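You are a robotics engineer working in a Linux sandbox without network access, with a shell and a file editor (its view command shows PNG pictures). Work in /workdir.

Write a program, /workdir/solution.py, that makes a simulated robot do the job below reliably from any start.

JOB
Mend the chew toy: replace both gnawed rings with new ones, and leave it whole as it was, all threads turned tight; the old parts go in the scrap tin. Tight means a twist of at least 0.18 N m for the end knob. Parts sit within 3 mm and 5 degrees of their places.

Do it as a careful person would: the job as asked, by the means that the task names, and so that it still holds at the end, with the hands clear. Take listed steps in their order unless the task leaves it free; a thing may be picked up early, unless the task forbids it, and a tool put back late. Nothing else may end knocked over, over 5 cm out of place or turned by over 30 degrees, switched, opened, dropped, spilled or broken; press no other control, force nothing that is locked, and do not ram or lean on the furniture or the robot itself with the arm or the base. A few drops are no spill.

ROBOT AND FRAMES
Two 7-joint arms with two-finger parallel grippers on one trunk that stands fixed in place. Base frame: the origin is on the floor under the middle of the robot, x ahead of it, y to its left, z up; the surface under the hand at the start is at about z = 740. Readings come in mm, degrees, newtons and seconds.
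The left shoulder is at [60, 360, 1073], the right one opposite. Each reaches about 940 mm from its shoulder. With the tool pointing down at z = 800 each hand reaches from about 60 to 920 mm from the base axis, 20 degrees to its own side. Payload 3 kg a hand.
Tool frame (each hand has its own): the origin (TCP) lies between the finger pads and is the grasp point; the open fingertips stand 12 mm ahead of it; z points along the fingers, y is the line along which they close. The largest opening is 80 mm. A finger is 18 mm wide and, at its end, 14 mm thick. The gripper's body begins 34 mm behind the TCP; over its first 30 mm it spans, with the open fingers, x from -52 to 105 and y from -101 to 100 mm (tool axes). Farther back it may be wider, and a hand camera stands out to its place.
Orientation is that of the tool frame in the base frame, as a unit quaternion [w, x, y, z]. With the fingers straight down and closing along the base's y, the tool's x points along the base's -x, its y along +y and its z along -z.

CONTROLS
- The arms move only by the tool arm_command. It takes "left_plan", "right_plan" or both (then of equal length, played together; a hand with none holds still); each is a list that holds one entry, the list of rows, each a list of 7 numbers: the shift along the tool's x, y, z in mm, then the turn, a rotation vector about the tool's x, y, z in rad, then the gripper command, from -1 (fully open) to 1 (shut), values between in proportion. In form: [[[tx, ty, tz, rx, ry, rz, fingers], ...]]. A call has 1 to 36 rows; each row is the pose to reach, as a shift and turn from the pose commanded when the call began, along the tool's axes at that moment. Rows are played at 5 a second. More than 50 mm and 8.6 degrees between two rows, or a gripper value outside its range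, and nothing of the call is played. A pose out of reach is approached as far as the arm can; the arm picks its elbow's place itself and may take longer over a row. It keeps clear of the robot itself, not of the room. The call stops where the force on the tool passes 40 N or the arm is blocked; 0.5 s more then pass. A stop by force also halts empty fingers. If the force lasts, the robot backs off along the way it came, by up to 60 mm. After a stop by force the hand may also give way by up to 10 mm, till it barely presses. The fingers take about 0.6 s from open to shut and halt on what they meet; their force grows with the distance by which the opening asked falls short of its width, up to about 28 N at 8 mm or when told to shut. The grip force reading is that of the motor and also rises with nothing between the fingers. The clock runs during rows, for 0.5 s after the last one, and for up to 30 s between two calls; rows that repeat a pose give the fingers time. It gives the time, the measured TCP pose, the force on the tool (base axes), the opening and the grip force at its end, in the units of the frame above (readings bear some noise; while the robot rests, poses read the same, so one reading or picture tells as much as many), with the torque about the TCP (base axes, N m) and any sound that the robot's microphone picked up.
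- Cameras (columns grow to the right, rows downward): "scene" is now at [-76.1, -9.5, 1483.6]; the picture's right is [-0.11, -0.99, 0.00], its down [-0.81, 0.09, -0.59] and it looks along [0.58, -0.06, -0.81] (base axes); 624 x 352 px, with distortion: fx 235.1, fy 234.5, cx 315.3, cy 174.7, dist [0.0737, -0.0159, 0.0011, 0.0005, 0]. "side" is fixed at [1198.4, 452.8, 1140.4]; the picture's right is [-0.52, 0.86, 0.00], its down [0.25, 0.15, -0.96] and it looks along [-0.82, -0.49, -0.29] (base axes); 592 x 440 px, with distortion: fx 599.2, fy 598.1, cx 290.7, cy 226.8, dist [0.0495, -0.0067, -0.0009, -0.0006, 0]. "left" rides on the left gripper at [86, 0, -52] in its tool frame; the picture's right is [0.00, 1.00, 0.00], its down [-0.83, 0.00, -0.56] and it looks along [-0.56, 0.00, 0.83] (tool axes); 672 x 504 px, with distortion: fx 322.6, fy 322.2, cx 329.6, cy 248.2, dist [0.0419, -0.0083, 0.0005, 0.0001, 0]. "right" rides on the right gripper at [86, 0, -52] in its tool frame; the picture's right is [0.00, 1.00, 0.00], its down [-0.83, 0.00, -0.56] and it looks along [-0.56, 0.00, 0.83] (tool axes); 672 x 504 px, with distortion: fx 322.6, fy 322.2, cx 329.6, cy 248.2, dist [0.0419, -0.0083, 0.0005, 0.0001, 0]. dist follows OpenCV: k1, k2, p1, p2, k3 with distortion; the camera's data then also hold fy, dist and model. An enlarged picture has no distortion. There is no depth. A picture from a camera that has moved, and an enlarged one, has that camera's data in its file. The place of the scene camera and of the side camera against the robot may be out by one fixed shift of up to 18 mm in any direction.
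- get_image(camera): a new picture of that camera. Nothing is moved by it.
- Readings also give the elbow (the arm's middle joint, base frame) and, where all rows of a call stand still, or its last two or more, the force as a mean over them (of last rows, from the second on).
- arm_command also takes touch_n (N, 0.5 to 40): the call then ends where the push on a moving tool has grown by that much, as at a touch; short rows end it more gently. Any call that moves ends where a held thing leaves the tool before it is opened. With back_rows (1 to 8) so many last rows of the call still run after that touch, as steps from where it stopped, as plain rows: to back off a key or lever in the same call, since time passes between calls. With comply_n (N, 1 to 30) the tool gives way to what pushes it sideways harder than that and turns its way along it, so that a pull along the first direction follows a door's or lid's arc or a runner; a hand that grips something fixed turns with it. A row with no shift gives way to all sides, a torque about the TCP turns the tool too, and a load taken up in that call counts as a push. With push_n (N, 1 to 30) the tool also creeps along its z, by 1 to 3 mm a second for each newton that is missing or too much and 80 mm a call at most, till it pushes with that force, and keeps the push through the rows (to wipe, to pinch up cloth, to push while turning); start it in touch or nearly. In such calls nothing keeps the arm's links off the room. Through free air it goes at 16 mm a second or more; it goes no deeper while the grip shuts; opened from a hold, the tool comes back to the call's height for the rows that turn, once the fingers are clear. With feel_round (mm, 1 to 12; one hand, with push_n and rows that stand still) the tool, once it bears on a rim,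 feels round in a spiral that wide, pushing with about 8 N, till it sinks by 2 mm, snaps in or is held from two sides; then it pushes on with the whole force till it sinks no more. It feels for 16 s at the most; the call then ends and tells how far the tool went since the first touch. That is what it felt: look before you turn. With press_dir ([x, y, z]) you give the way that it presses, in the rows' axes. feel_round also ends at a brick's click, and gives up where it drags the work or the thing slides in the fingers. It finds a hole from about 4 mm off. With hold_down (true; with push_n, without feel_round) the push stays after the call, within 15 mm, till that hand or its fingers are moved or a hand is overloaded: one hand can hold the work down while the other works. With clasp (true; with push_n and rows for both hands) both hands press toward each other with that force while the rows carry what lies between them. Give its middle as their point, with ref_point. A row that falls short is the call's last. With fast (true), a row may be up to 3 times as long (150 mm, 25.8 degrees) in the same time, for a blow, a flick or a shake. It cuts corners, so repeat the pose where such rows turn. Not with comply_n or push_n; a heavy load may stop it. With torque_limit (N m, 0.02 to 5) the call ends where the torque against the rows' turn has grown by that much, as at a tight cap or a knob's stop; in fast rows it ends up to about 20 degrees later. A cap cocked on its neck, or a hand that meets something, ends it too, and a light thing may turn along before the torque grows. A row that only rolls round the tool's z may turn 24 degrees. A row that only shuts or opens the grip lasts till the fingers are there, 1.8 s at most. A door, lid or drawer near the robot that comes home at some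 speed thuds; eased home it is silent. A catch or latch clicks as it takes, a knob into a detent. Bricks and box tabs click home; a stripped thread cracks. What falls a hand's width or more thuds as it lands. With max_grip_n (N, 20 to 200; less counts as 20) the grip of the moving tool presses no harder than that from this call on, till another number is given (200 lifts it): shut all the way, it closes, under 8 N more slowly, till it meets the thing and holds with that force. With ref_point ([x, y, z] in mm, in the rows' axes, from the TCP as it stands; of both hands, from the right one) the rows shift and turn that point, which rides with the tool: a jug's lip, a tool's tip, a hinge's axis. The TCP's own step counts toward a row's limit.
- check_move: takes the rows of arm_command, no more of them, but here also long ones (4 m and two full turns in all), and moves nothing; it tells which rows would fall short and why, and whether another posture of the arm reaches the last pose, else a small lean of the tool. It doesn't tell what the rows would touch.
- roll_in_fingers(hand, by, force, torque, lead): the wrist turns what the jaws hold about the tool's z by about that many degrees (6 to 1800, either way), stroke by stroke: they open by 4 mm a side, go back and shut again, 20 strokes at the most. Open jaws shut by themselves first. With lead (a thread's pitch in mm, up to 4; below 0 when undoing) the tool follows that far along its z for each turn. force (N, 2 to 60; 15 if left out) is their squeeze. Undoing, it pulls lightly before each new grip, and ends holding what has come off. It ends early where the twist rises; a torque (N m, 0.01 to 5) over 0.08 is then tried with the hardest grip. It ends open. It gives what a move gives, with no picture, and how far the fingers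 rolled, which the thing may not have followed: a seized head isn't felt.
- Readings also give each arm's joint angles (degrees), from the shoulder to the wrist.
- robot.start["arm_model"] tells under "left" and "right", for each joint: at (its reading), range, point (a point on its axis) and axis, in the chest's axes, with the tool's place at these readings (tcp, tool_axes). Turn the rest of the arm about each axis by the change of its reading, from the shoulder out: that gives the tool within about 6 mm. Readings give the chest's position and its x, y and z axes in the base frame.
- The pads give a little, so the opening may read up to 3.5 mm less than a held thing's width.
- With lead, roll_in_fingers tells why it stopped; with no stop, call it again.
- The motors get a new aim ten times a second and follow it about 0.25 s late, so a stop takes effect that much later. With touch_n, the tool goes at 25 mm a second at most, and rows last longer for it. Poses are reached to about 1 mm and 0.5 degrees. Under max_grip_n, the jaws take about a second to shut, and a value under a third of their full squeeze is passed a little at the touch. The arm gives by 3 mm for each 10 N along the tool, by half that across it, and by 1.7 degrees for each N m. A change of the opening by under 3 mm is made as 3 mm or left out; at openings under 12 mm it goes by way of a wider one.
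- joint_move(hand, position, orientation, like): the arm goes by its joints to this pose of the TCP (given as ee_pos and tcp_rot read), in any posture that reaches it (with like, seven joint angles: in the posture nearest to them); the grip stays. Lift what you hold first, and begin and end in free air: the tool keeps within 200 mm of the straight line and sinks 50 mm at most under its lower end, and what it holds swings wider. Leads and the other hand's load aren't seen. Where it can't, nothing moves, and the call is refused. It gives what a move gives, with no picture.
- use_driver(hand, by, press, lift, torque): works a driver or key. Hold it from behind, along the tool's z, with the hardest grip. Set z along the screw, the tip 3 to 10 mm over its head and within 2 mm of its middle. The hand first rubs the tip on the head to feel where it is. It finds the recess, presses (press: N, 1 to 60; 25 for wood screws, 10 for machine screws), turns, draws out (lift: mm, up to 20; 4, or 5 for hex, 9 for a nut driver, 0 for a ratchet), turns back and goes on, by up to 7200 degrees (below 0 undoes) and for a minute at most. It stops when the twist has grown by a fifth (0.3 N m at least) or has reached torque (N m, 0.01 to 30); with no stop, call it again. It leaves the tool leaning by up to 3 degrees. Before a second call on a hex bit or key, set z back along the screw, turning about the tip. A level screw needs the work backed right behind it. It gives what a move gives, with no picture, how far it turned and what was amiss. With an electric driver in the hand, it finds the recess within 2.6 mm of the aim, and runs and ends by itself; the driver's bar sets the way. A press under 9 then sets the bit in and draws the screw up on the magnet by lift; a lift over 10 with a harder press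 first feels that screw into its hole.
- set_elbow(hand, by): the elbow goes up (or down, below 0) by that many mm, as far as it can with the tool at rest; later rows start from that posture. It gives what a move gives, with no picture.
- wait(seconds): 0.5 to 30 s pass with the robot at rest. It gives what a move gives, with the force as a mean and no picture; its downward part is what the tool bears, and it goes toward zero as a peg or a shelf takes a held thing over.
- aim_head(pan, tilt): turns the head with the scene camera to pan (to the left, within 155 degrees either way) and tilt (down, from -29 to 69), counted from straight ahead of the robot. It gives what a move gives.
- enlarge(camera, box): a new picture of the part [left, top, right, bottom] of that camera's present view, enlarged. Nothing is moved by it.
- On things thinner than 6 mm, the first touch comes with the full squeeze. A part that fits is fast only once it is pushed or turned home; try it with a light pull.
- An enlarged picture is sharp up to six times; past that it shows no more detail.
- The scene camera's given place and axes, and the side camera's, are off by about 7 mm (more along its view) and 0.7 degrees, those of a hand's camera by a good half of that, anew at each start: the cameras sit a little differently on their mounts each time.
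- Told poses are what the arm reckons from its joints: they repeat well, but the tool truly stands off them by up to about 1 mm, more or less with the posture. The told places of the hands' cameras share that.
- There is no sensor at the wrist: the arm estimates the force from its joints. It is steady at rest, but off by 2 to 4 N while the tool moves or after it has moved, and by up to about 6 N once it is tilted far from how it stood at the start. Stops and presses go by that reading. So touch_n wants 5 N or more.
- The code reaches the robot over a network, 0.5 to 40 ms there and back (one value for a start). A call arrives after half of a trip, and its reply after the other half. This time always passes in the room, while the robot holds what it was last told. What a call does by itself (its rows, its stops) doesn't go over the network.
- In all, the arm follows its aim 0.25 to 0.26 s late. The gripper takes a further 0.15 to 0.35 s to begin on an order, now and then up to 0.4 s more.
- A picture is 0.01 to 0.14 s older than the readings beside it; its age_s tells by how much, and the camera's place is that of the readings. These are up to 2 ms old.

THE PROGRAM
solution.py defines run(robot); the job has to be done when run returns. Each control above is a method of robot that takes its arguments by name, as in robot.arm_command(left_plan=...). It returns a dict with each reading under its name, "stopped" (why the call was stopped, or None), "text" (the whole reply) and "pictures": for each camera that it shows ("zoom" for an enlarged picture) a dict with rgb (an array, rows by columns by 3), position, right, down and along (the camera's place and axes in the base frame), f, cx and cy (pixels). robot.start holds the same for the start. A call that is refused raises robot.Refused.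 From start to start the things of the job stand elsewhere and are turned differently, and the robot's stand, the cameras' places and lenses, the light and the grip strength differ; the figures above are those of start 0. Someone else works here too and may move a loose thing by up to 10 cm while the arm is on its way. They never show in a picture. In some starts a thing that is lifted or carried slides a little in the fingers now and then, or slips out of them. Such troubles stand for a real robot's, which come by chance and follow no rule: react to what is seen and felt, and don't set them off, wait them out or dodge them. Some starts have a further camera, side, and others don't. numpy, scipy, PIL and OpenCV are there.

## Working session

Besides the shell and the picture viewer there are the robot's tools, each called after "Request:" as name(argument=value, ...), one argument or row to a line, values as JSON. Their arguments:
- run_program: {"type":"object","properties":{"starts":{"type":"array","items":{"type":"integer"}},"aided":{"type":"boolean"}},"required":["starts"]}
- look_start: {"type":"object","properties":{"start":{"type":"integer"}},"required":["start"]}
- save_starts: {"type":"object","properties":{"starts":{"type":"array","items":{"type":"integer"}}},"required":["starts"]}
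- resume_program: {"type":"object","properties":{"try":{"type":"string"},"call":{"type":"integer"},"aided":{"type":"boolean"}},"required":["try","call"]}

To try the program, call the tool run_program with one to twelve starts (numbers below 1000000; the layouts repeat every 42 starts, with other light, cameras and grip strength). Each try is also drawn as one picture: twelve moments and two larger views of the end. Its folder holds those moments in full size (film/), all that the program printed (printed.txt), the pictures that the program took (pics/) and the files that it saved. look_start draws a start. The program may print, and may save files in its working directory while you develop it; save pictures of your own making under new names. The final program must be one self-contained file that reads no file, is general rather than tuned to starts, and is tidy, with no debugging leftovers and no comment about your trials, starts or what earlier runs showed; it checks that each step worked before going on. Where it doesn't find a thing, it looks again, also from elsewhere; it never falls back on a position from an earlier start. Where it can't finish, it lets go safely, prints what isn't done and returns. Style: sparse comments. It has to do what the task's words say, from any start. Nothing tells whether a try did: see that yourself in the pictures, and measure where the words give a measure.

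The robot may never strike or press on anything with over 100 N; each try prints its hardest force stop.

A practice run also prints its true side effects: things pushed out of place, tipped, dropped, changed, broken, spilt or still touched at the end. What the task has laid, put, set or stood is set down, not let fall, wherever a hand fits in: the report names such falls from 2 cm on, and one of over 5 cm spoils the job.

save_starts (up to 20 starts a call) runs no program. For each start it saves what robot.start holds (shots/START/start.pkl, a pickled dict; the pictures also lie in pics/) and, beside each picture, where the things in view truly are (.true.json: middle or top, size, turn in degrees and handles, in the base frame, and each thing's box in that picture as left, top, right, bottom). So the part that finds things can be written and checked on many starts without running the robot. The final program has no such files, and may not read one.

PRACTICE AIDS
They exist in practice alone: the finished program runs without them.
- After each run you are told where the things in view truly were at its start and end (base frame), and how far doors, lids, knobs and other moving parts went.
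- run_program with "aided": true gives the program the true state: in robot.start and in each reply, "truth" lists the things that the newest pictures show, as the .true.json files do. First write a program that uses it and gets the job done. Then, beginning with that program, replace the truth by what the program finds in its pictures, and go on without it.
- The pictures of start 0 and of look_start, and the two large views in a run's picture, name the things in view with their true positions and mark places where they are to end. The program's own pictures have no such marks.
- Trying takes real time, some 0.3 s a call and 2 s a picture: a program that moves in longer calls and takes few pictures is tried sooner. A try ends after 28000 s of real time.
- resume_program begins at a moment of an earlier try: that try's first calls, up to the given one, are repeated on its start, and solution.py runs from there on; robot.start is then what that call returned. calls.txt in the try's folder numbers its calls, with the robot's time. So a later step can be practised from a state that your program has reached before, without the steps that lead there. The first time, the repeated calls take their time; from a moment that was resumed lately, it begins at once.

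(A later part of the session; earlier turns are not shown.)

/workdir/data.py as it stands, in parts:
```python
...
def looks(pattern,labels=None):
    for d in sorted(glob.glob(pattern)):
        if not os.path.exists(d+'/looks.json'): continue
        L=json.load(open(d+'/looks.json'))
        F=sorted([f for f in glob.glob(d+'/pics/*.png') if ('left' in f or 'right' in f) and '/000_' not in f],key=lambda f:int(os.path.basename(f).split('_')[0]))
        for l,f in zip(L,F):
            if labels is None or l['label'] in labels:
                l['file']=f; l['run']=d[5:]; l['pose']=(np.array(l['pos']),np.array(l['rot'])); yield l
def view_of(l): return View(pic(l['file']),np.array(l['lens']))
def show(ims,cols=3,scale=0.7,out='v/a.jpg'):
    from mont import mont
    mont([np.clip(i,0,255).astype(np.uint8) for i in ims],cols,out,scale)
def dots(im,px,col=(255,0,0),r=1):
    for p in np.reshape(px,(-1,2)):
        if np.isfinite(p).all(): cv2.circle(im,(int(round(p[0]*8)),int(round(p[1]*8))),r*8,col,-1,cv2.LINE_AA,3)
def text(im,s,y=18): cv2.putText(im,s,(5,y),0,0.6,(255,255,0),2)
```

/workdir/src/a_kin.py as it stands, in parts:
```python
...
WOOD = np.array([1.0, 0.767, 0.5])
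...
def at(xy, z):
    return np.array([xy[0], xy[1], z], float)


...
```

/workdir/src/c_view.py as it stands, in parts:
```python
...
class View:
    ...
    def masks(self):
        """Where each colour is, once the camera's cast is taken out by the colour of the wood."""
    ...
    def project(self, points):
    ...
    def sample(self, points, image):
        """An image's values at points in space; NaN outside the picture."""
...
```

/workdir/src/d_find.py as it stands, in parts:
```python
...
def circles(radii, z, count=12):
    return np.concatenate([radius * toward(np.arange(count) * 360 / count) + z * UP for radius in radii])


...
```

```bash
cd /workdir && cat src/f_job.py
```

```text
# ---------------------------------------------------------------- ways to things

def grip_path(name, xy, heading, tilt, stations, lean=0.0):
    """Tool poses for a held part; a station tells how far short of the spot its underside is, and how high."""
    hold = spin(UP, heading) @ spin([0, 1, 0], lean) @ kind_of(name).hold
    return [(at(xy, z) - short * toward(heading) - hold, tool_axes(heading, tilt - lean)) for short, z in stations]


def table_leg(room, name, tilt):
    stations = (0, TABLE + 50), (0, TABLE)
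    return Leg([grip_path(name, room.spots[name], heading, tilt, stations) for heading in range(0, 360, 10)],
               (name, 'table'))


def parking_leg(room, name, tilt):
    spots, costs = room.parking(name)
    headings, stations = range(0, 360, 30), ((55, TABLE + 50), (0, TABLE + 50), (0, TABLE))
    return Leg([grip_path(name, xy, heading, tilt, stations) for xy in spots for heading in headings],
               (name, 'table'), np.repeat(costs, len(headings)))


def axle_leg(room, name, tilt):
    if name == 'knob':
        return screw_leg(room, 1 if name in room.stack else -1)
    high, rings = TABLE + AXLE_HEIGHT + 14, len(room.stack) - (name in room.stack)
    stations = (55, high), (0, high), (0, level(rings))
    return Leg([grip_path(name, room.spots['toy'], heading, tilt, stations) for heading in range(0, 360, 10)], ('toy',))


def screw_leg(room, way):
    """Down to the knob and through one stroke."""
    paths = []
    for heading in range(0, 360, 12):
        paths.append(grip_path('knob', room.spots['toy'], heading, 0, [(45, level(5) + 50), (0, level(5) + 50)]))
        for turn in np.linspace(0, STROKE, 7):
            paths[-1] += grip_path('knob', room.spots['toy'], heading + way * turn, 0, [(0, level(5))])
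    return Leg(paths, ('toy',))


def tin_leg(room, name, tilt):
    """Along the tin's length the fingers fit inside it; across, they let go from a little higher."""
    ends = [room.tin[:2] + side * 29 * toward(room.tin[2] + 90)[:2] for side in (1, -1)]
    for taken in room.scrapped.values():
        ends = [max(ends, key=lambda xy: norm(xy - taken))]
    paths, extra = [], []
    for xy, turn in itertools.product(ends, range(0, 360, 15)):
        heading, across, high = room.tin[2] + turn, abs(wrap(turn - 90, 180)) > 30, TIN_FLOOR + 65
        paths.append(grip_path(name, room.tin, heading, tilt, [(100, high), (50, high)], 12)
                     + grip_path(name, xy, heading, tilt, [(0, high), (0, TIN_FLOOR + 6 + 11 * across)], 12))
        extra.append(15.0 * across)
    return Leg(paths, ('tin', 'table'), np.array(extra))


def meeting(hand):
    """Where a hand is to hold the toy by its knob, and the other hand's way to the base there."""
    pos, rot = hand.aim
    inward = unit((hand.other.arm.shoulder - pos) * [1, 1, 0])
    best = None
    for shift, lift in itertools.product((0, 70, 140, 210), (52, 70, 100)):
        extra = shift / 15 + lift / 4
        if best and best[1].cost < extra:
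            continue
        site = pos + shift * inward + lift * UP
        held, reached = hand.arm.follow(hand.joints[None], site[None], rot[None])
        base = at(site, TABLE + lift + BASE_HEIGHT / 2)
        if not reached[0] or hand.strain(held, ('toy',))[0] > 20 or hand.room.gap(base, ('toy',)) < 45:
            continue
        paths = [[(base - back * toward(heading) + up * UP, tool_axes(heading, 88))
                  for back, up in ((170, 35), (100, 10), (50, 0), (3, 0))] for heading in range(0, 360, 10)]
        plan = hand.other.plan(Leg(paths, ('toy', 'hands'), extra), held[0])
        if plan and (best is None or plan.cost < best[1].cost):
            best = site, plan
    if best is None:
        raise Trouble('the second hand cannot get at the toy')
    return best


# ---------------------------------------------------------------- the job

class Job:
    """Each step tells whether it is done, and picks up from the known state when it is run again."""

    def __init__(self, robot):
        self.link, self.room = Link(robot), Room()
        self.hands = [Hand(self.link, self.room, name) for name in HANDS]
        self.hands[0].other, self.hands[1].other = self.hands[::-1]
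        self.hand = self.hands[0]
        self.eyes = Eyes(self.link, self.room)

    def steps(self):
        yield 'find the parts', self.survey
        for name, goal in (('knob', 'table'), ('nub 2', 'table'), ('gnawed 2', 'tin'), ('spacer', 'table'),
                           ('gnawed 1', 'tin'), ('treat 1', 'axle'), ('spacer', 'axle'), ('treat 2', 'axle'),
                           ('nub 2', 'axle')):
            yield f'move {name} to the {goal}', partial(self.bring, name, goal)
        yield 'screw the knob on tight', lambda: self.bring('knob', 'axle') and self.screw_down() and self.make_tight()

    def persist(self, step):
        reason = 'it does not take'
        for _ in range(ATTEMPTS):
            try:
                if step():
                    return
            except Trouble as trouble:
                reason = str(trouble)
                self.back_off()
        raise Trouble(reason)

    def back_off(self):
        """Takes the hand up into free air, with its part if that is a loose one."""
        hand = self.hand
        for _ in range(2):
            with suppress(Trouble):
                if hand.part in self.room.stack:
                    hand.release(14)
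                at_toy = 'toy' in self.room.spots and norm(hand.aim[0][:2] - self.room.spots['toy']) < 70
                missing = TABLE + (165 if at_toy else 65) - hand.aim[0][2]
                if missing > 3:
                    hand.rise(missing, step=8)
                if hand.part is None:
                    hand.grip(76)
                return

    def withdraw(self):
        """Sets down what is still held and takes both hands away."""
        with suppress(Trouble):
            self.persist(lambda: self.hand.part is None or self.park(self.hand.part))
        for hand in (self.hand, self.hand.other):
            with suppress(Trouble):
                hand.retire()

    def survey(self):
        for hand, side in zip(self.hands, (1, -1)):
            hand.rest = hand.reach(np.array([380, side * 450, TABLE + 410]), tool_axes(180, 0))
            self.eyes.look(hand)
        self.hand.other.retire()
        self.eyes.look(self.hand.other)
        return self.eyes.survey(self.hand)

    def choose(self, *legs, right_cost=3.0):
        """Takes the hand for which these legs are easiest and sends the other away; tells whether one will do."""
        costs = []
        for hand, cost in zip(self.hands, (0.0, right_cost)):
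            for leg in legs:
                plan = hand.plan(leg, hand.other.rest) if np.isfinite(cost) else None
                cost += plan.cost if plan else np.inf
            costs.append(cost + 2.0 * hand.resting)
        if np.isinf(costs).all():
            return False
        self.hand = self.hands[np.argmin(costs)]
        self.hand.other.retire()
        return True

    def approach(self, leg, thing=None):
        """Goes to the start of a leg and gives its path, shifted to where the thing is seen from there."""
        plan = self.hand.plan(leg)
        if plan is None:
            raise Trouble(f'the {thing or "table"} is out of reach')
        self.hand.travel(plan.postures[0])
        shift = at(self.eyes.spot(self.hand, thing), 0) if thing else 0
        return [(pos + shift, rot) for pos, rot in plan.path]

    # ------------------------------------------------------------ moving parts

    def holder_of(self, name):
        holders = {'axle': self.room.stack, 'table': self.room.spots, 'tin': self.room.scrapped, 'hand': [self.hand.part]}
        return next((holder for holder, names in holders.items() if name in names), None)

    def bring(self, name, goal):
        """Takes a part to its goal, or to a free spot from where another grip or hand gets it there."""
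        leg, put = {'table': (parking_leg, self.park), 'tin': (tin_leg, self.scrap),
                    'axle': (axle_leg, self.start_knob if name == 'knob' else self.thread)}[goal]
        if self.holder_of(name) is None:
            self.recover(name)
        if self.holder_of(name) not in (goal, 'hand'):
            self.take(name, leg)
        if self.holder_of(name) == 'hand':
            tilt = kind_of(name).tilt
            direct = self.hand.tilt == tilt and self.hand.plan(leg(self.room, name, tilt))
            (put if direct else self.park)(name)
        return self.holder_of(name) == goal

    def recover(self, name):
        """Finds a part that got away: on the table, on the axle or in the tin."""
        room, hand, tilt = self.room, self.hand, kind_of(name).tilt
        near = hand.pose[0][:2]
        if self.eyes.note(self.eyes.look(hand), name, near, 120):
            return
        if norm(near - room.spots['toy']) < 90:
            self.choose(axle_leg(room, name, tilt))
            self.approach(axle_leg(room, name, tilt))
            if self.eyes.tops_axle(self.hand, name):
                room.stack.append(name)
                return
        if name.startswith('gnawed') and self.eyes.new_in_tin(self.eyes.look_down(self.hand, room.tin, 250), name):
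            return
        if not self.eyes.search(self.hand, name, near):
            self.eyes.look_down(self.hand, room.spots['toy'], 340)
            raise Trouble(f'{name} is not to be seen')

    def take(self, name, goal_leg):
        room, kind, on_axle = self.room, kind_of(name), name in self.room.stack
        source = axle_leg if on_axle else table_leg
        ways = [(kind.tilt, goal_leg)] + [(tilt, parking_leg) for tilt in [kind.tilt] + [24.0, 0.0] * (not on_axle)]
        for hand in self.hands:
            hand.opening = 2 * kind.radius + 18
        for tilt, leg in ways:
            if self.choose(source(room, name, tilt), leg(room, name, tilt)):
                self.hand.tilt = tilt
                path = self.approach(source(room, name, tilt), 'toy' if on_axle else name)
                return (self.pick_up if not on_axle else self.unscrew if name == 'knob' else self.pull_off)(name, path)
        raise Trouble(f'{name} is out of reach')

    def close_on(self, name):
        kind = kind_of(name)
        width = self.hand.grip(kind.squeeze)
        if not self.hand.holding or abs(width - 2 * kind.radius) > 4.5:
            self.hand.grip(2 * kind.radius + 18)
            raise Trouble(f'the fingers missed {name}')
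        self.hand.part = name

    def pick_up(self, name, path):
        above, down = path
        self.hand.move(*above)
        self.hand.settle(*down, step=12)
        self.close_on(name)
        del self.room.spots[name]
        self.hand.move(*above, step=10)

    def pull_off(self, name, path):
        hand, (aside, above, down) = self.hand, path
        hand.move(*above)
        hand.settle(*down, step=12)
        self.close_on(name)
        self.room.stack.pop()
        hand.rise(above[0][2] - down[0][2], step=6)
        hand.move(*aside, step=15)

    def set_down(self, path):
        self.hand.move(*path[-2])
        self.hand.move(path[-1][0] + 10 * UP, step=14)
        self.hand.move(path[-1][0] + 0.7 * UP, step=4)

    def park(self, name):
        room, hand = self.room, self.hand
        path = self.approach(parking_leg(room, name, hand.tilt))
        xy = (path[-1][0] + hand.underside(name) - hand.pose[0])[:2]
        if not self.eyes.vacant(hand, xy):
            room.avoided.append(xy)
            return False
        self.set_down(path)
        if name == 'knob':
            self.leave_knob()
        else:
            hand.release(14)
        hand.move(*path[-2], step=15)
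        return self.eyes.note(self.eyes.look(hand), name, xy, 30)

    def scrap(self, name):
        hand = self.hand
        path = self.approach(tin_leg(self.room, name, hand.tilt), 'tin')
        self.set_down(path)
        hand.release(8)
        hand.move(*path[-2], step=15)
        self.eyes.new_in_tin(self.eyes.look(hand), name)

    def thread(self, name):
        """Slides the held ring down the axle. One that sits badly in the fingers is put down for a new grip."""
        hand = self.hand
        aside, above, down = self.approach(axle_leg(self.room, name, hand.tilt), 'toy')
        off = self.eyes.ring_offset(hand)
        if off is None:
            return self.park(name)
        hand.settle(above[0] - off, above[1], step=15)
        seated = hand.lower(above[0][2] - down[0][2] - 1, step=5)
        if seated:
            hand.release(14)
        hand.rise(above[0][2] - hand.aim[0][2], step=12 if seated else 6)
        hand.move(*aside)
        if not seated:
            return self.park(name)
        if self.eyes.tops_axle(hand, name):
            self.room.stack.append(name)

    # ------------------------------------------------------------ the knob

    def seize_knob(self, pos, rot):
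        self.hand.settle(pos + (self.room.knob_level - level(5)) * UP, rot, step=12)
        self.close_on('knob')

    def leave_knob(self):
        """Lets go of the knob. If it hangs on a pad, it is rocked off against what it stands on."""
        hand, (pos, rot) = self.hand, self.hand.aim
        for lean in (15, -15, 20, -20, 0):
            hand.release(14)
            if not self.eyes.knob_clings(hand):
                return
            hand.move(pos + 8 * UP, rot @ spin([0, 1, 0], lean), step=3)
            hand.move(pos - 12 * UP, step=1.5)
            hand.move(pos, rot, step=3)
            self.close_on('knob')
        raise Trouble('the knob hangs on a finger')

    def stroke(self, angle):
        """Turns the held knob while pressing the toy down, so that the table holds its base."""
        hand = self.hand
        bend = hand.press(min(0.55 * hand.reading('gripper_force'), 18))
        hand.twist(np.sign(angle) * 4, PITCH)
        hand.twist(angle - np.sign(angle) * 4, PITCH)
        self.room.slack += angle
        hand.move(hand.aim[0] - bend, step=5)

    def knob_lifts_off(self):
        """Lifts the knob a little; if the toy comes along, it is set back."""
        before = self.eyes.spacer_height(self.hand)
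        self.hand.rise(7, step=3)
        if self.eyes.spacer_height(self.hand) - before < 2.5:
            return True
        self.hand.rise(-7, step=3)
        return False

    def unscrew(self, name, path):
        hand, room = self.hand, self.room
        hand.move(*path[1])
        while room.slack < 2.5 * THREAD_TURN:
            self.seize_knob(*path[2])
            self.stroke(STROKE)
            if room.slack > THREAD_TURN and self.knob_lifts_off():
                room.stack.remove(name)
                room.slack = THREAD_TURN
                hand.rise(33, step=8)
                return
            hand.release(14)
            hand.twist(-STROKE)
        raise Trouble('the knob does not come off')

    def start_knob(self, name):
        """Sets the knob on the axle and turns it till the thread takes."""
        hand, room = self.hand, self.room
        path = self.approach(screw_leg(room, -1), 'toy')
        hand.move(*path[1])
        hand.settle(path[2][0] + 26 * UP, path[2][1])
        if hand.lower(16, step=3):
            for _ in range(2):
                room.slack = THREAD_TURN
                self.stroke(-STROKE)
                if not self.knob_lifts_off():
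                    room.stack.append(name)
                    self.leave_knob()
                    break
                hand.twist(STROKE)
                hand.rise(-7, step=3)
        hand.move(path[1][0], step=8)
        if hand.part:
            self.park(name)
        else:
            hand.twist(STROKE)

    def screw_down(self):
        hand, room = self.hand, self.room
        if room.slack <= 0:
            return True
        path = self.approach(screw_leg(room, -1), 'toy')
        hand.move(*path[1])
        while room.slack > 0:
            angle = min(room.slack, STROKE)
            self.seize_knob(*path[2])
            self.stroke(-angle)
            if room.slack > 0:
                hand.release(14)
            else:
                self.leave_knob()
            hand.twist(angle)
        hand.move(*path[1], step=12)
        gap = self.eyes.knob_gap(hand)
        room.slack = 360 * gap / PITCH if gap > 4 else 0
        return room.slack == 0

    def make_tight(self):
        """The table can't hold the base against the last twist, so the toy is lifted into the other hand for it."""
        self.choose(screw_leg(self.room, -1), right_cost=-50)
        hand, helper = self.hand, self.hand.other
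        hand.opening, helper.opening = 76, 80
        path = self.approach(screw_leg(self.room, -1), 'toy')
        hand.move(*path[1])
        hand.twist(-STROKE / 2)
        self.seize_knob(*path[5])
        (pos, rot), (site, plan) = hand.aim, meeting(hand)
        helper.travel(plan.postures[0])
        hand.move(at(pos, site[2]), step=8)
        hand.move(site, step=15)
        turn = wrap(bearing(plan.path[0][1][:, 2]) + 20 - hand.heading, 180)
        hand.twist(turn)
        tight = False
        with suppress(Blocked):
            tight = self.twist_against(helper, plan.path)
        with suppress(Blocked):
            helper.grip(80)
            for pose in plan.path[-2::-1]:
                helper.move(*pose)
        hand.twist(tight * OVERRUN - turn)
        hand.move(at(pos, site[2]), step=15)
        hand.move(pos + 10 * UP, step=10)
        hand.move(pos - UP, step=3)
        self.leave_knob()
        hand.rise(50)
        helper.retire()
        self.room.slack = 0 if tight else 2 * STROKE
        return self.eyes.note(self.eyes.look(hand), 'toy', pos, 30) and tight

    def twist_against(self, helper, path):
        hand = self.hand
        for pose in path[1:-1]:
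            helper.move(*pose)
            hand.check_load()
        helper.settle(*path[-1], step=10)
        if abs(helper.grip(0) - 2 * kind_of('knob').radius) > 3.5:
            raise Blocked('the second hand missed the base')
        idle = max(hand.reading('ft_torque')[2], 0)
        for _ in range(45):
            hand.twist(-0.9, PITCH)
            if hand.reading('ft_torque')[2] - idle > TIGHT:
                return True
        return False


def run(robot):
    job = Job(robot)
    steps = list(job.steps())
    try:
        while steps:
            job.persist(steps[0][1])
            del steps[0]
        print('The chew toy is mended.')
    except Trouble as trouble:
        print(f'Not done, since {trouble}:', '; '.join(what for what, _ in steps))
    job.withdraw()
```

```bash
cd /workdir && cat ex/dbg.py data.py mk.sh edit.py
```

```text
import os, json, time, traceback
np.set_printoptions(precision=1, suppress=True, linewidth=220)
_LOG=open('log.txt','w') if 'runs' in os.getcwd() else None
START=int(os.getcwd().split('start')[-1]) if _LOG else -1
D=dict(n=0,truth=[],looks=[],t=0)
def log(*a): print(D['n'],*a,file=_LOG,flush=True)
def hook(cls,name,after=None,before=None):
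    f=getattr(cls,name)
    def g(self,*a,**k):
        if before: before(self,*a,**k)
        try: r=f(self,*a,**k)
        except Trouble as e:
            if not getattr(e,'told',0): e.told=1; log('!! TROUBLE in',name,':',e,'<',' '.join(x.name for x in traceback.extract_tb(e.__traceback__) if x.name!='g'))
            raise
        if after: after(self,r,*a,**k)
        return r
    setattr(cls,name,g)
def _called(self,r,control,**k):
    D['n']+=1; D['t']=r.get('clock',D['t'])
    if r.get('truth') and control=='get_image': D['truth']=[t for t in r['truth'] if 'centre' in t]
    extra=[l for l in r['text'].split('\n') if not l.startswith(('clock','left_','right_','chest','head','left joints','right joints','taken','stops so far','hardest press','stopped in')) and 'times; it' not in l]
    if extra or r['stopped']: log('!  #',control,'|',r['stopped'],'|',extra)
    if control=='joint_move':
        d=np.abs(np.array(r[k['hand']+'_joint angles'])-k['like']).max()
        if d>6: log('!  posture off by',round(d),np.array(k['like']),r[k['hand']+'_joint angles'])
hook(Link,'call',_called)
def _looked(self,v,hand,*a):
    p,R=hand.pose; who=[x.name for x in traceback.extract_stack() if x.name not in('g','_looked','<lambda>','<genexpr>')]
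    D['looks'].append(dict(n=D['n'],label=who[-1],up=who[-2],hand=hand.name,pos=p.tolist(),rot=R.tolist(),width=hand.width,lens=np.median(self.lenses[hand.name] or [np.zeros(6)],0).tolist(),part=hand.part,stack=list(self.room.stack),truth=[{k:t[k] for k in ('name','centre','yaw','tilt') if k in t} for t in D['truth']]))
    if _LOG: json.dump(D['looks'],open('looks.json','w'))
hook(Eyes,'look',_looked)
def tr(*names): return ' | '.join(f"{t['name'][:6]} {[int(v) for v in t['centre']]} y{int(t['yaw'])} t{t['tilt']}" for t in D['truth'] if any(n in t['name'] for n in names))
def true_of(name): return tr({'toy':'axle'}.get(name,name.split()[0]))
_find=find
def find(view,shape,places,step,count=1):
    S=_find(view,shape,places,step,count); D['scores']=' '.join(f'{s.score:.2f}' for s in S); return S
hook(Eyes,'note',lambda s,r,view,name,mid,reach:log('   note' if r else '!  note',name,r,D['scores'],s.room.place_of(name) if r else '',true_of(name)))
hook(Eyes,'sights',lambda s,r,view,name,mid,reach,count=1:reach>300 and log('   sights',name,[(f'{x.score:.2f}',x.place.round().tolist()) for x in r]))
hook(Eyes,'find_leaflet',lambda s,r,h:log('   leaflet',D['scores'],s.room.leaflet))
def _surveyed(s,r,h):
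    log('   survey',s.room.spots,s.room.tin,len(s.room.bare))
    if _LOG: np.save('bare.npy',s.room.bare)
hook(Eyes,'survey',_surveyed)
hook(Eyes,'vacant',lambda s,r,h,xy:log('   vacant' if r else '!  vacant',r,xy))
hook(Eyes,'ring_offset',lambda s,r,h:log('   held',r,D['scores'],h.underside(h.part),true_of(h.part)))
hook(Eyes,'new_in_tin',lambda s,r,v,n:log('   in tin' if r else '!  in tin',r,D['scores'],s.room.scrapped,tr('gnawed')))
hook(Eyes,'tops_axle',lambda s,r,h,n:log('   tops' if r else '!  tops',n,r,D['scores'],tr('axle'),true_of(n)))
hook(Eyes,'knob_clings',lambda s,r,h:log('!  clings' if r else '   clings',r))
hook(Eyes,'knob_gap',lambda s,r,h:log('   gap',round(r,1),D['scores'],tr('axle','knob')))
hook(Eyes,'spacer_height',lambda s,r,h:log('   band',round(r,1),h.pose[0],tr('axle','knob')))
hook(Hand,'twist',lambda s,r,angle,pitch=0:pitch and abs(angle)!=4 and log('      twist',round(angle,1),'T',s.link.state[s.name+'_ft_torque'][2],'F',s.reading('contact_force'),'p',s.pose[0],'aim',s.aim[0]))
hook(Job,'close_on',lambda s,r,n:n!='knob' and log('      grip',s.hand.name,n,s.hand.width,s.hand.reading('gripper_force')))
hook(Job,'approach',lambda s,r,*a:log('      at',s.hand.name,s.hand.pose[0],'heading',round(s.hand.heading),'clear',s.hand.clearance(s.hand.joints[None],a[0].skip)))
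hook(Job,'bring',None,lambda s,n,g:log('== bring',n,g,'t',D['t']))
for _n in ('survey','screw_down','make_tight','recover','back_off','withdraw'):
    hook(Job,_n,None,lambda s,*a,_n=_n:log('==',_n,*a,'t',D['t'],s.hand.pose[0],s.hand.width))
"""loads pictures with truth: exec(open('data.py').read())"""
import json,glob,os,pickle,time,sys
for f in sorted(glob.glob('src/*.py')): exec(open(f).read())
np.set_printoptions(precision=2, suppress=True, linewidth=220)
def pic(f):
    p=json.load(open(f[:-4]+'.json')); p['rgb']=cv2.imread(f)[:,:,::-1].copy(); return p
def looks(pattern,labels=None):
    for d in sorted(glob.glob(pattern)):
        if not os.path.exists(d+'/looks.json'): continue
        L=json.load(open(d+'/looks.json'))
        F=sorted([f for f in glob.glob(d+'/pics/*.png') if ('left' in f or 'right' in f) and '/000_' not in f],key=lambda f:int(os.path.basename(f).split('_')[0]))
        for l,f in zip(L,F):
            if labels is None or l['label'] in labels:
                l['file']=f; l['run']=d[5:]; l['pose']=(np.array(l['pos']),np.array(l['rot'])); yield l
def view_of(l): return View(pic(l['file']),np.array(l['lens']))
def show(ims,cols=3,scale=0.7,out='v/a.jpg'):
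    from mont import mont
    mont([np.clip(i,0,255).astype(np.uint8) for i in ims],cols,out,scale)
def dots(im,px,col=(255,0,0),r=1):
    for p in np.reshape(px,(-1,2)):
        if np.isfinite(p).all(): cv2.circle(im,(int(round(p[0]*8)),int(round(p[1]*8))),r*8,col,-1,cv2.LINE_AA,3)
def text(im,s,y=18): cv2.putText(im,s,(5,y),0,0.6,(255,255,0),2)
#!/bin/bash
cd /workdir; cat src/*.py "$@" > solution.py; python3 -c "import ast;ast.parse(open('solution.py').read())"
def sub(path,*pairs):
    s=open(path).read()
    for a,b in pairs:
        assert s.count(a)==1,(path,a,s.count(a))
        s=s.replace(a,b)
    open(path,'w').write(s)
def cut(path,a,b,new):
    s=open(path).read(); i=s.index(a); j=s.index(b,i) if b else len(s)
    open(path,'w').write(s[:i]+new+s[j:])
```

```bash
cd /workdir && grep -v twist runs/031_start5/log.txt | cut -c1-200 | awk '$1>=240'; ls runs/031_start5; cat runs/031_start5/printed.txt | tail
```

```text
242 !  note toy False 0.71  chew t [545, 115, 797] y-149 t0
244    note toy True 0.99 [544.7 114.3   0. ] chew t [545, 115, 797] y-149 t0
244 !! TROUBLE in approach : the toy does not stay put < approach spot
244 == back_off t 313.2 [595.3 144.  997.8] 43.3
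244 == bring treat 1 axle t 313.2
246 !  note toy False 0.59  chew t [545, 115, 797] y-149 t0
248    note toy True 1.00 [544.7 114.5   0. ] chew t [545, 115, 797] y-149 t0
248 !! TROUBLE in approach : the toy does not stay put < approach spot
248 == back_off t 316.8 [594.2 143.1 997.3] 43.3
248 == bring treat 1 axle t 316.8
250 !  note toy False 0.31  chew t [545, 115, 797] y-149 t0
252    note toy True 1.00 [544.7 113.7   0. ] chew t [545, 115, 797] y-149 t0
252 !! TROUBLE in approach : the toy does not stay put < approach spot
252 == back_off t 320.5 [594.7 143.6 997.4] 43.3
252 == bring treat 1 axle t 320.5
254 !  note toy False 0.31  chew t [545, 115, 797] y-149 t0
256    note toy True 1.00 [544.9 113.8   0. ] chew t [545, 115, 797] y-149 t0
256 !! TROUBLE in approach : the toy does not stay put < approach spot
256 == back_off t 324.2 [594.4 142.8 997.2] 43.3
256 == bring treat 1 axle t 324.2
258    note toy True 0.82 [546.7 114.6   0. ] chew t [545, 115, 797] y-149 t0
258       at left [589.3 150.5 884.4] heading -140 clear [115.2]
259    held [0.4 0.6 0. ] 0.88 [587.  148.6 868.2] new tr [588, 151, 874] y-116 t0 | new tr [873, 77, 747] y33 t0
267    tops treat 1 True 1.00 chew t [547, 116, 797] y-149 t0 new tr [547, 116, 791] y-117 t0 | new tr [873, 77, 747] y33 t0
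267 == bring spacer axle t 337.3
271    note spacer True 1.00 0.21 [516.6 226.2   0. ] spacer [517, 226, 747] y-119 t0
271       at left [516.3 228.5 806.3] heading -80 clear [50.7]
274       grip left spacer 51.2 10.5
277    note toy True 0.99 [546.1 115.6   0. ] chew t [547, 116, 797] y-149 t0
277       at left [546.8 172.3 884.1] heading -90 clear [115.6]
278    held [-0.2 -1.9  0. ] 0.91 [546.8 169.3 867.9] spacer [547, 169, 876] y-129 t0
284    tops spacer True 1.00 chew t [547, 117, 797] y-149 t0 spacer [546, 117, 805] y-130 t0
284 == bring treat 2 axle t 359.7
290    note treat 2 True 1.00 [873.4  74.3   0. ] new tr [547, 117, 791] y-117 t0 | new tr [873, 77, 747] y33 t0
290       at left [869.2  74.  806.6] heading 0 clear [76.2]
295       grip left treat 2 43.3 8.9
300    note toy True 1.00 [545.9 114.5   0. ] chew t [547, 117, 797] y-149 t0
300       at left [536.   58.7 884.4] heading 80 clear [71.4]
301    held [-0.5 -0.2  0. ] 0.85 [536.5  61.7 868.2] new tr [547, 117, 791] y-117 t0 | new tr [536, 62, 876] y114 t0
309    tops treat 2 True 1.00 chew t [547, 116, 797] y-149 t0 new tr [547, 116, 791] y-117 t0 | new tr [547, 116, 819] y114 t0
309 == bring nub 2 axle t 390.0
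314    note nub 2 True 1.00 0.17 [406.1 215.3   0. ] nub ri [546, 116, 777] y-149 t0 | nub ri [406, 216, 747] y-149 t0
314       at left [407.6 217.1 805.9] heading -120 clear [66.2]
317       grip left nub 2 51.7 12.3
320    note toy True 1.00 [547.1 116.4   0. ] chew t [547, 116, 797] y-149 t0
320       at left [566.2 169.6 883.8] heading -110 clear [108.6]
321    held [-0.2 -0.7  0. ] 0.72 [565.2 166.8 867.6] nub ri [546, 116, 777] y-149 t0 | nub ri [565, 167, 875] y-139 t0
329    tops nub 2 True 1.00 chew t [547, 117, 797] y-149 t0 nub ri [547, 117, 777] y-149 t0 | nub ri [547, 117, 833] y-139 t0
329 == bring knob axle t 414.3
331    note knob True 1.00 0.24 [627.7 227.1   0. ] end kn [627, 228, 755] y126 t0
331       at left [626.3 227.6 806.7] heading -170 clear [52.7]
337 !  note toy False   chew t [547, 117, 797] y-149 t0
339 !  note toy False 0.62  chew t [547, 117, 797] y-149 t0
341    sights toy [('0.68', [546.0, 117.0, 0.0])]
341 !  note toy False 0.68  chew t [547, 117, 797] y-149 t0
342 !  # joint_move | stopped (left hand): the held thing left the tool; the commanded pose is now the measured one | ['heard: thud', 'stopped (left hand): the held thing left the tool; the commanded 
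342 !! TROUBLE in approach : the part left the fingers < approach spot search <genexpr> overviews look_down travel joint_move check_load
342 == back_off t 432.7 [ 730.2  143.7 1137.8] 8.6
343 == bring knob axle t 434.4
343 == recover knob t 434.4 [ 730.   143.  1137.6] 76.4
344    note knob True 1.00 [768.3  43.4   0. ] end kn [769, 44, 755] y-146 t0
346    note knob True 1.00 [769.2  42.9   0. ] end kn [769, 44, 755] y-146 t0
346       at left [767.9  43.5 806.5] heading -110 clear [99.6]
355 !  note toy False 0.00  chew t [547, 117, 797] y-149 t0
357    note toy True 0.80 [547.3 116.3   0. ] chew t [547, 117, 797] y-149 t0
357 !! TROUBLE in approach : the toy does not stay put < approach spot
357 == back_off t 451.0 [575.8 166.4 997.2] 56.3
357 == bring knob axle t 451.0
359 !  note toy False   chew t [547, 117, 797] y-149 t0
361    note toy True 0.93 [547.4 117.1   0. ] chew t [547, 117, 797] y-149 t0
361 !! TROUBLE in approach : the toy does not stay put < approach spot
361 == back_off t 455.4 [576.3 166.4 997.5] 56.3
361 == bring knob axle t 455.4
363 !  note toy False   chew t [547, 117, 797] y-149 t0
365    note toy True 0.73 [547.3 116.7   0. ] chew t [547, 117, 797] y-149 t0
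365 !! TROUBLE in approach : the toy does not stay put < approach spot
365 == back_off t 459.7 [576.  167.3 998.2] 56.3
365 == bring knob axle t 459.7
367 !  note toy False   chew t [547, 117, 797] y-149 t0
369 !  note toy False 0.57  chew t [547, 117, 797] y-149 t0
371    sights toy [('0.60', [547.0, 117.0, -0.0])]
371 !  note toy False 0.60  chew t [547, 117, 797] y-149 t0
373    sights toy []
373 !  note toy False   chew t [547, 117, 797] y-149 t0
375    sights toy []
375 !  note toy False   chew t [547, 117, 797] y-149 t0
377    sights toy []
377 !  note toy False   chew t [547, 117, 797] y-149 t0
382    sights toy []
382 !  note toy False   chew t [547, 117, 797] y-149 t0
385    sights toy []
385 !  note toy False   chew t [547, 117, 797] y-149 t0
385 !! TROUBLE in approach : the toy is not to be seen < approach spot
385 == back_off t 484.4 [ 525.8   -5.5 1137.3] 56.3
385 == bring knob axle t 484.4
390 !  note toy False   chew t [547, 117, 797] y-149 t0
392 !  note toy False 0.55  chew t [547, 117, 797] y-149 t0
394    sights toy [('1.00', [547.0, 117.0, 0.0])]
394    note toy True 1.00 [547.1 116.8   0. ] chew t [547, 117, 797] y-149 t0
394 !! TROUBLE in approach : the toy does not stay put < approach spot
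394 == back_off t 496.7 [ 489.   162.3 1137.5] 56.3
394 == bring knob axle t 496.7
396 !  note toy False   chew t [547, 117, 797] y-149 t0
398    note toy True 0.83 [545.7 116.1   0. ] chew t [547, 117, 797] y-149 t0
398 !! TROUBLE in approach : the toy does not stay put < approach spot
398 == back_off t 501.5 [575.3 166.2 997. ] 56.3
398 == bring knob axle t 501.5
400 !  note toy False   chew t [547, 117, 797] y-149 t0
402 !  note toy False 0.62  chew t [547, 117, 797] y-149 t0
404    sights toy [('0.68', [547.0, 117.0, -0.0])]
404 !  note toy False 0.68  chew t [547, 117, 797] y-149 t0
406    sights toy []
406 !  note toy False   chew t [547, 117, 797] y-149 t0
408    sights toy []
408 !  note toy False   chew t [547, 117, 797] y-149 t0
410    sights toy []
410 !  note toy False   chew t [547, 117, 797] y-149 t0
415    sights toy []
415 !  note toy False   chew t [547, 117, 797] y-149 t0
418    sights toy []
418 !  note toy False   chew t [547, 117, 797] y-149 t0
418 !! TROUBLE in approach : the toy is not to be seen < approach spot
418 == back_off t 526.5 [ 525.8   -5.7 1137.7] 56.3
418 == withdraw t 526.5 [ 525.8   -5.7 1137.7] 56.3
420       at left [658.7 159.1 806.8] heading 60 clear [47.1]
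421    vacant True [686.4 206.5]
426    clings False
428    note knob True 1.00 [686.1 207.2   0. ] end kn [686, 208, 755] y24 t0
bare.npy
calls.txt
film
film.png
log.txt
looks.json
pics
printed.txt
solution.py
Not done, since the toy is not to be seen: screw the knob on tight
```

```bash
cd /workdir && python3 - <<'E'
exec(open('data.py').read())
for i,l in enumerate(looks('runs/031*')): print(i,l['n'],l['label'],l['up'],l['hand'],l['part'],os.path.basename(l['file']))
E
df -h /workdir | tail -1; du -sh runs
```

```text
0 1 survey persist left None 001_left.png
1 2 survey persist right None 002_right.png
2 4 survey persist right None 004_right.png
3 8 find_leaflet survey left None 009_left.png
4 10 look_down overviews left None 011_left.png
5 12 look_down overviews left None 014_left.png
6 14 look_down overviews left None 016_left.png
7 16 look_down overviews left None 019_left.png
8 22 look_down overviews left None 026_left.png
9 25 spot approach left None 030_left.png
10 126 spacer_height knob_lifts_off left knob 150_left.png
11 128 spacer_height knob_lifts_off left knob 152_left.png
12 132 vacant park left knob 157_left.png
13 137 knob_clings leave_knob left None 163_left.png
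14 139 park bring left None 165_left.png
15 143 spot approach left None 169_left.png
16 151 recover bring left None 178_left.png
17 154 tops_axle recover left None 181_left.png
18 156 spot approach left None 184_left.png
19 163 vacant park left nub 2 191_left.png
20 169 park bring left None 198_left.png
21 170 recover bring left None 199_left.png
22 172 look_down search left None 201_left.png
23 174 look_down overviews left None 203_left.png
24 176 spot approach left None 206_left.png
25 188 spot approach left gnawed 2 219_left.png
26 194 scrap bring left None 225_left.png
27 198 spot approach left None 230_left.png
28 207 vacant park left spacer 240_left.png
29 213 park bring left None 246_left.png
30 216 spot approach left None 249_left.png
31 225 spot approach left gnawed 1 259_left.png
32 231 scrap bring left None 266_left.png
33 236 spot approach left None 271_left.png
34 242 spot approach left treat 1 277_left.png
35 244 look_down search left treat 1 280_left.png
36 246 spot approach left treat 1 282_left.png
37 248 look_down search left treat 1 284_left.png
38 250 spot approach left treat 1 286_left.png
39 252 look_down search left treat 1 288_left.png
40 254 spot approach left treat 1 290_left.png
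41 256 look_down search left treat 1 292_left.png
42 258 spot approach left treat 1 294_left.png
43 259 ring_offset thread left treat 1 295_left.png
44 267 tops_axle thread left None 304_left.png
45 271 spot approach left None 308_left.png
46 277 spot approach left spacer 314_left.png
47 278 ring_offset thread left spacer 315_left.png
48 284 tops_axle thread left None 322_left.png
49 290 spot approach left None 328_left.png
50 300 spot approach left treat 2 339_left.png
51 301 ring_offset thread left treat 2 340_left.png
52 309 tops_axle thread left None 348_left.png
53 314 spot approach left None 354_left.png
54 320 spot approach left nub 2 360_left.png
55 321 ring_offset thread left nub 2 361_left.png
56 329 tops_axle thread left None 370_left.png
57 331 spot approach left None 372_left.png
58 337 spot approach left knob 378_left.png
59 339 look_down search left knob 380_left.png
60 341 look_down overviews left knob 382_left.png
61 344 recover bring left None 385_left.png
62 346 spot approach left None 388_left.png
63 355 spot approach left knob 397_left.png
64 357 look_down search left knob 399_left.png
65 359 spot approach left knob 401_left.png
66 361 look_down search left knob 403_left.png
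67 363 spot approach left knob 405_left.png
68 365 look_down search left knob 407_left.png
69 367 spot approach left knob 410_left.png
70 369 look_down search left knob 412_left.png
71 371 look_down overviews left knob 414_left.png
72 373 look_down overviews left knob 416_left.png
73 375 look_down overviews left knob 418_left.png
74 377 look_down overviews left knob 420_left.png
75 382 look_down overviews left knob 425_left.png
76 385 look_down overviews left knob 428_left.png
77 390 spot approach left knob 434_left.png
78 392 look_down search left knob 436_left.png
79 394 look_down overviews left knob 438_left.png
80 396 spot approach left knob 440_left.png
81 398 look_down search left knob 442_left.png
82 400 spot approach left knob 444_left.png
83 402 look_down search left knob 446_left.png
84 404 look_down overviews left knob 448_left.png
85 406 look_down overviews left knob 450_left.png
86 408 look_down overviews left knob 452_left.png
87 410 look_down overviews left knob 455_left.png
88 415 look_down overviews left knob 460_left.png
89 418 look_down overviews left knob 463_left.png
90 421 vacant park left knob 466_left.png
91 426 knob_clings leave_knob left None 471_left.png
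92 428 park persist left None 473_left.png
/dev/vda        252G  2.1G   80G   3% /
453M	runs
```

```bash
cd /workdir && python3 - <<'E'
exec(open('data.py').read())
L=list(looks('runs/031*'))
ims=[]
for i in (20,38,58,59,63,57):
    l=L[i]; v=view_of(l); im=v.rgb.astype(np.uint8).copy(); text(im,f"{i} {l['label']}")
    m=v.masks['nub']>0.5
    c,_=cv2.findContours(m.astype(np.uint8),cv2.RETR_LIST,cv2.CHAIN_APPROX_NONE); cv2.drawContours(im,c,-1,(0,0,255),1)
    ims.append(im)
show(ims,3,0.9)
E
```

```text
(no output)
```

View /workdir/v/a.jpg

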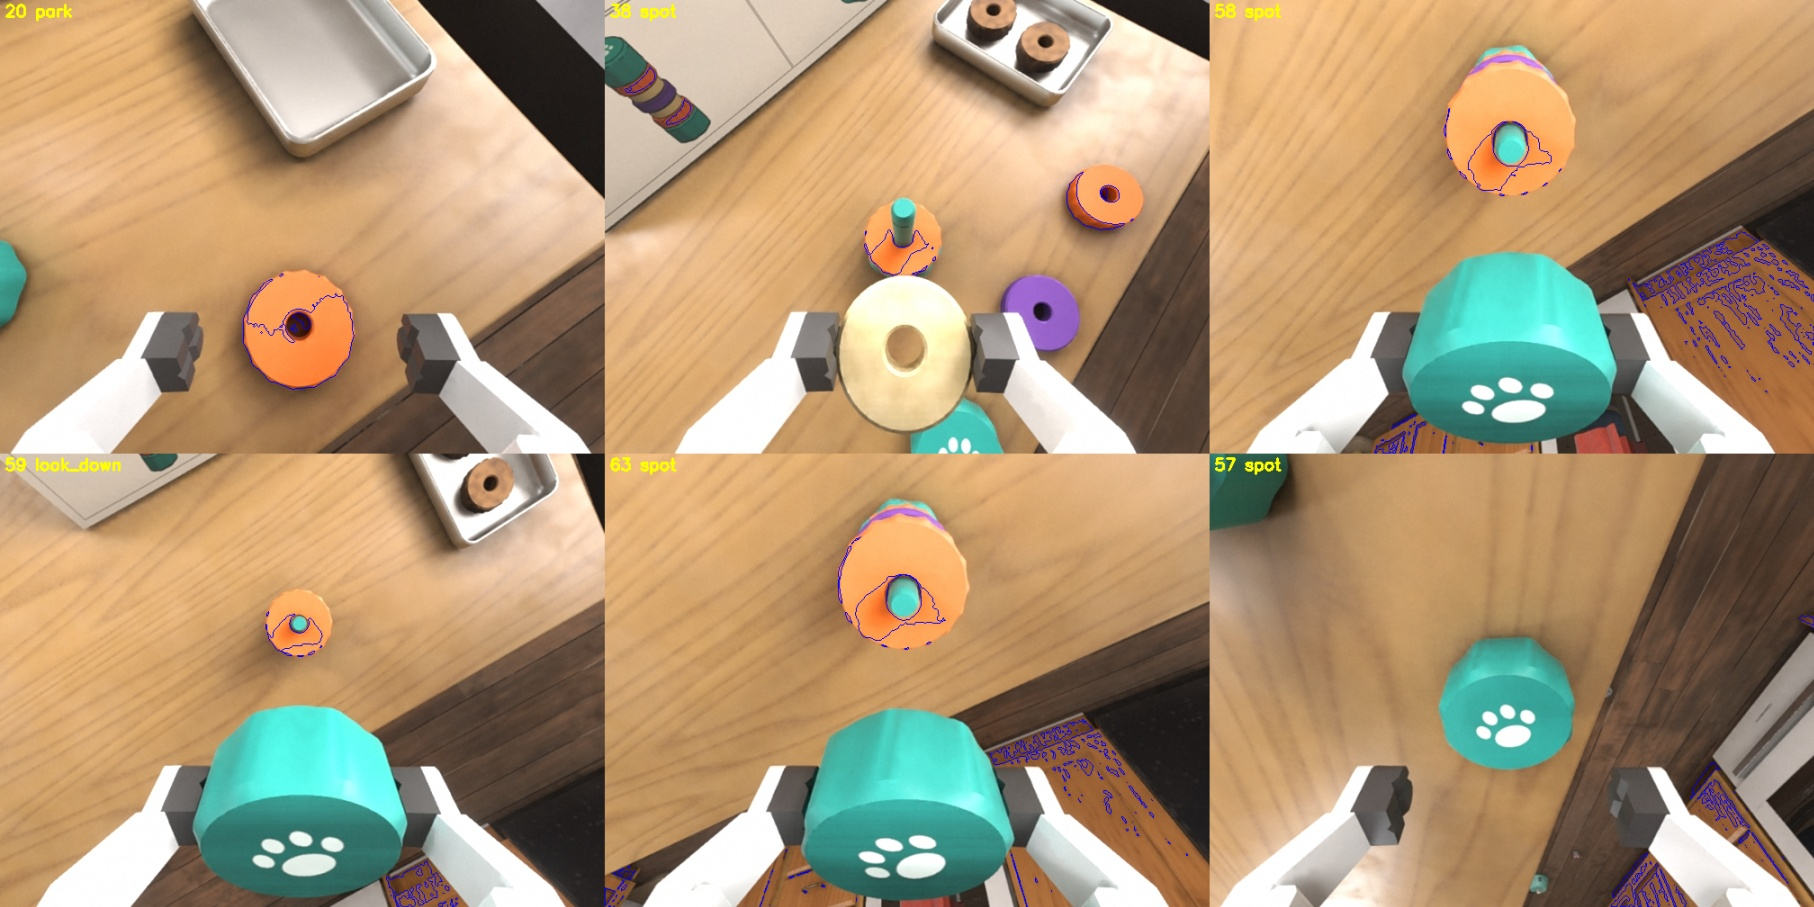

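```bash
cd /workdir && cat > t_col.py <<'E'
exec(open('data.py').read())
import collections
def hsv_of(v):
    rgb = cv2.GaussianBlur(v.rgb, (0, 0), 0.9) / 255
    raw=rgb.copy()
    hue, saturation, value = cv2.split(cv2.cvtColor(rgb, cv2.COLOR_RGB2HSV))
    wood = (np.abs(hue - 33) < 9) & (np.abs(saturation - 0.5) < 0.17) & (np.abs(value - 0.68) < 0.3)
    g=np.ones(3); w=np.zeros(3)
    if wood.mean() > 0.05:
        w=np.median(rgb[wood & (saturation >= np.median(saturation[wood]))], 0); gains = WOOD / w
        g=np.clip(gains / gains[1], 0.85, 1.18); rgb *= g
    return raw,cv2.cvtColor(rgb, cv2.COLOR_RGB2HSV),g,w
if __name__=='__main__':
  for i,l in enumerate(looks(sys.argv[1])):
    if i not in eval(sys.argv[2]): continue
    v=view_of(l); raw,hsv,g,w=hsv_of(v)
    for t in l['truth']:
        if sys.argv[3] in t['name']:
            c=np.array(t['centre']); P=at(c,0)+circles([16],c[2]+7)
            print(i,l['label'],t['name'][:8],c,'rgb',np.nanmedian(v.sample(P,raw),0),'hsv',np.nanmedian(v.sample(P,hsv),0),'gain',g,'wood',w)
E
python3 t_col.py 'runs/031*' '(20,38,58,59,63,53,55)' nub 2>/dev/null;  python3 t_col.py 'runs/031*' '(4,5,6,7,8,33,49)' new 2>/dev/null
```

```text
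20 park nub ring [546. 115. 777.] rgb [nan nan nan] hsv [nan nan nan] gain [1.   1.   0.98] wood [0.77 0.58 0.39]
20 park nub ring [406. 216. 747.] rgb [1.   0.6  0.31] hsv [25.55  0.69  0.99] gain [1.   1.   0.98] wood [0.77 0.58 0.39]
38 spot nub ring [545. 115. 777.] rgb [1.   0.65 0.37] hsv [28.31  0.64  1.01] gain [1.01 1.   0.98] wood [0.84 0.65 0.43]
38 spot nub ring [406. 216. 747.] rgb [1.   0.66 0.39] hsv [26.18  0.62  1.01] gain [1.01 1.   0.98] wood [0.84 0.65 0.43]
53 spot nub ring [546. 116. 777.] rgb [nan nan nan] hsv [nan nan nan] gain [0.98 1.   0.98] wood [0.73 0.55 0.37]
53 spot nub ring [406. 216. 747.] rgb [1.   0.56 0.29] hsv [23.7   0.71  0.98] gain [0.98 1.   0.98] wood [0.73 0.55 0.37]
55 ring_offset nub ring [546. 116. 777.] rgb [0.98 0.85 0.62] hsv [49.09  0.35  0.98] gain [1.01 1.   0.99] wood [0.76 0.59 0.38]
55 ring_offset nub ring [565. 167. 875.] rgb [1.   0.54 0.24] hsv [23.06  0.76  1.  ] gain [1.01 1.   0.99] wood [0.76 0.59 0.38]
58 spot nub ring [547. 117. 777.] rgb [1.   0.75 0.47] hsv [32.04  0.54  1.  ] gain [1. 1. 1.] wood [0.77 0.59 0.38]
58 spot nub ring [547. 117. 833.] rgb [1.   0.67 0.37] hsv [28.91  0.63  1.  ] gain [1. 1. 1.] wood [0.77 0.59 0.38]
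59 look_down nub ring [547. 117. 777.] rgb [1.   0.63 0.32] hsv [27.17  0.68  1.01] gain [1.01 1.   0.99] wood [0.81 0.62 0.41]
59 look_down nub ring [547. 117. 833.] rgb [1.   0.65 0.34] hsv [27.95  0.66  1.01] gain [1.01 1.   0.99] wood [0.81 0.62 0.41]
63 spot nub ring [547. 117. 777.] rgb [1.   0.72 0.44] hsv [30.91  0.54  0.99] gain [1.   1.   1.01] wood [0.74 0.57 0.37]
63 spot nub ring [547. 117. 833.] rgb [1.   0.66 0.36] hsv [28.26  0.63  0.99] gain [1.   1.   1.01] wood [0.74 0.57 0.37]
4 look_down new trea [717.  61. 747.] rgb [1.   1.   0.81] hsv [58.12  0.2   1.  ] gain [1.01 1.   1.  ] wood [0.76 0.58 0.38]
4 look_down new trea [873.  77. 747.] rgb [1.   1.   0.83] hsv [58.07  0.18  1.  ] gain [1.01 1.   1.  ] wood [0.76 0.58 0.38]
5 look_down new trea [717.  61. 747.] rgb [1.   1.   0.89] hsv [55.64  0.11  1.01] gain [1.01 1.   1.  ] wood [0.85 0.66 0.43]
5 look_down new trea [873.  77. 747.] rgb [1.   1.   0.91] hsv [55.13  0.1   1.01] gain [1.01 1.   1.  ] wood [0.85 0.66 0.43]
6 look_down new trea [717.  61. 747.] rgb [1.   1.   0.88] hsv [55.7   0.14  1.01] gain [1.01 1.   0.99] wood [0.81 0.63 0.42]
6 look_down new trea [873.  77. 747.] rgb [1.   1.   0.92] hsv [53.76  0.1   1.01] gain [1.01 1.   0.99] wood [0.81 0.63 0.42]
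7 look_down new trea [717.  61. 747.] rgb [0.41 0.39 0.39] hsv [29.18  0.08  0.4 ] gain [0.98 1.   1.  ] wood [0.64 0.48 0.31]
7 look_down new trea [873.  77. 747.] rgb [1.   0.92 0.71] hsv [47.32  0.27  0.98] gain [0.98 1.   1.  ] wood [0.64 0.48 0.31]
8 look_down new trea [717.  61. 747.] rgb [1.   1.   0.84] hsv [56.47  0.17  1.01] gain [1.01 1.   0.99] wood [0.81 0.63 0.41]
8 look_down new trea [873.  77. 747.] rgb [1.   1.   0.85] hsv [56.32  0.16  1.01] gain [1.01 1.   0.99] wood [0.81 0.63 0.41]
33 spot new trea [717.  61. 747.] rgb [1.  1.  0.8] hsv [56.18  0.21  1.01] gain [1.01 1.   0.99] wood [0.8  0.62 0.41]
33 spot new trea [873.  77. 747.] rgb [nan nan nan] hsv [nan nan nan] gain [1.01 1.   0.99] wood [0.8  0.62 0.41]
49 spot new trea [547. 117. 791.] rgb [nan nan nan] hsv [nan nan nan] gain [0.99 1.   1.01] wood [0.73 0.56 0.36]
49 spot new trea [873.  77. 747.] rgb [1.   0.92 0.68] hsv [46.84  0.3   0.99] gain [0.99 1.   1.01] wood [0.73 0.56 0.36]
```

```bash
cd /workdir && python3 - <<'E'
exec(open('data.py').read())
L=list(looks('runs/031*'))
ims=[]
for i in (3,4,5,6,7,8):
    l=L[i]; v=view_of(l); im=v.rgb.astype(np.uint8).copy(); text(im,f"{i} {l['label']}")
    m=v.masks['treat']>0.5
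    c,_=cv2.findContours(m.astype(np.uint8),cv2.RETR_LIST,cv2.CHAIN_APPROX_NONE); cv2.drawContours(im,c,-1,(0,0,255),1)
    b=np.load('runs/031_start5/bare.npy'); dots(im,v.project(np.column_stack([b,np.full(len(b),740)])),(255,0,0),1) if i in(5,6) else 0
    ims.append(im)
show(ims,3,0.95)
E
```

```text
(no output)
```

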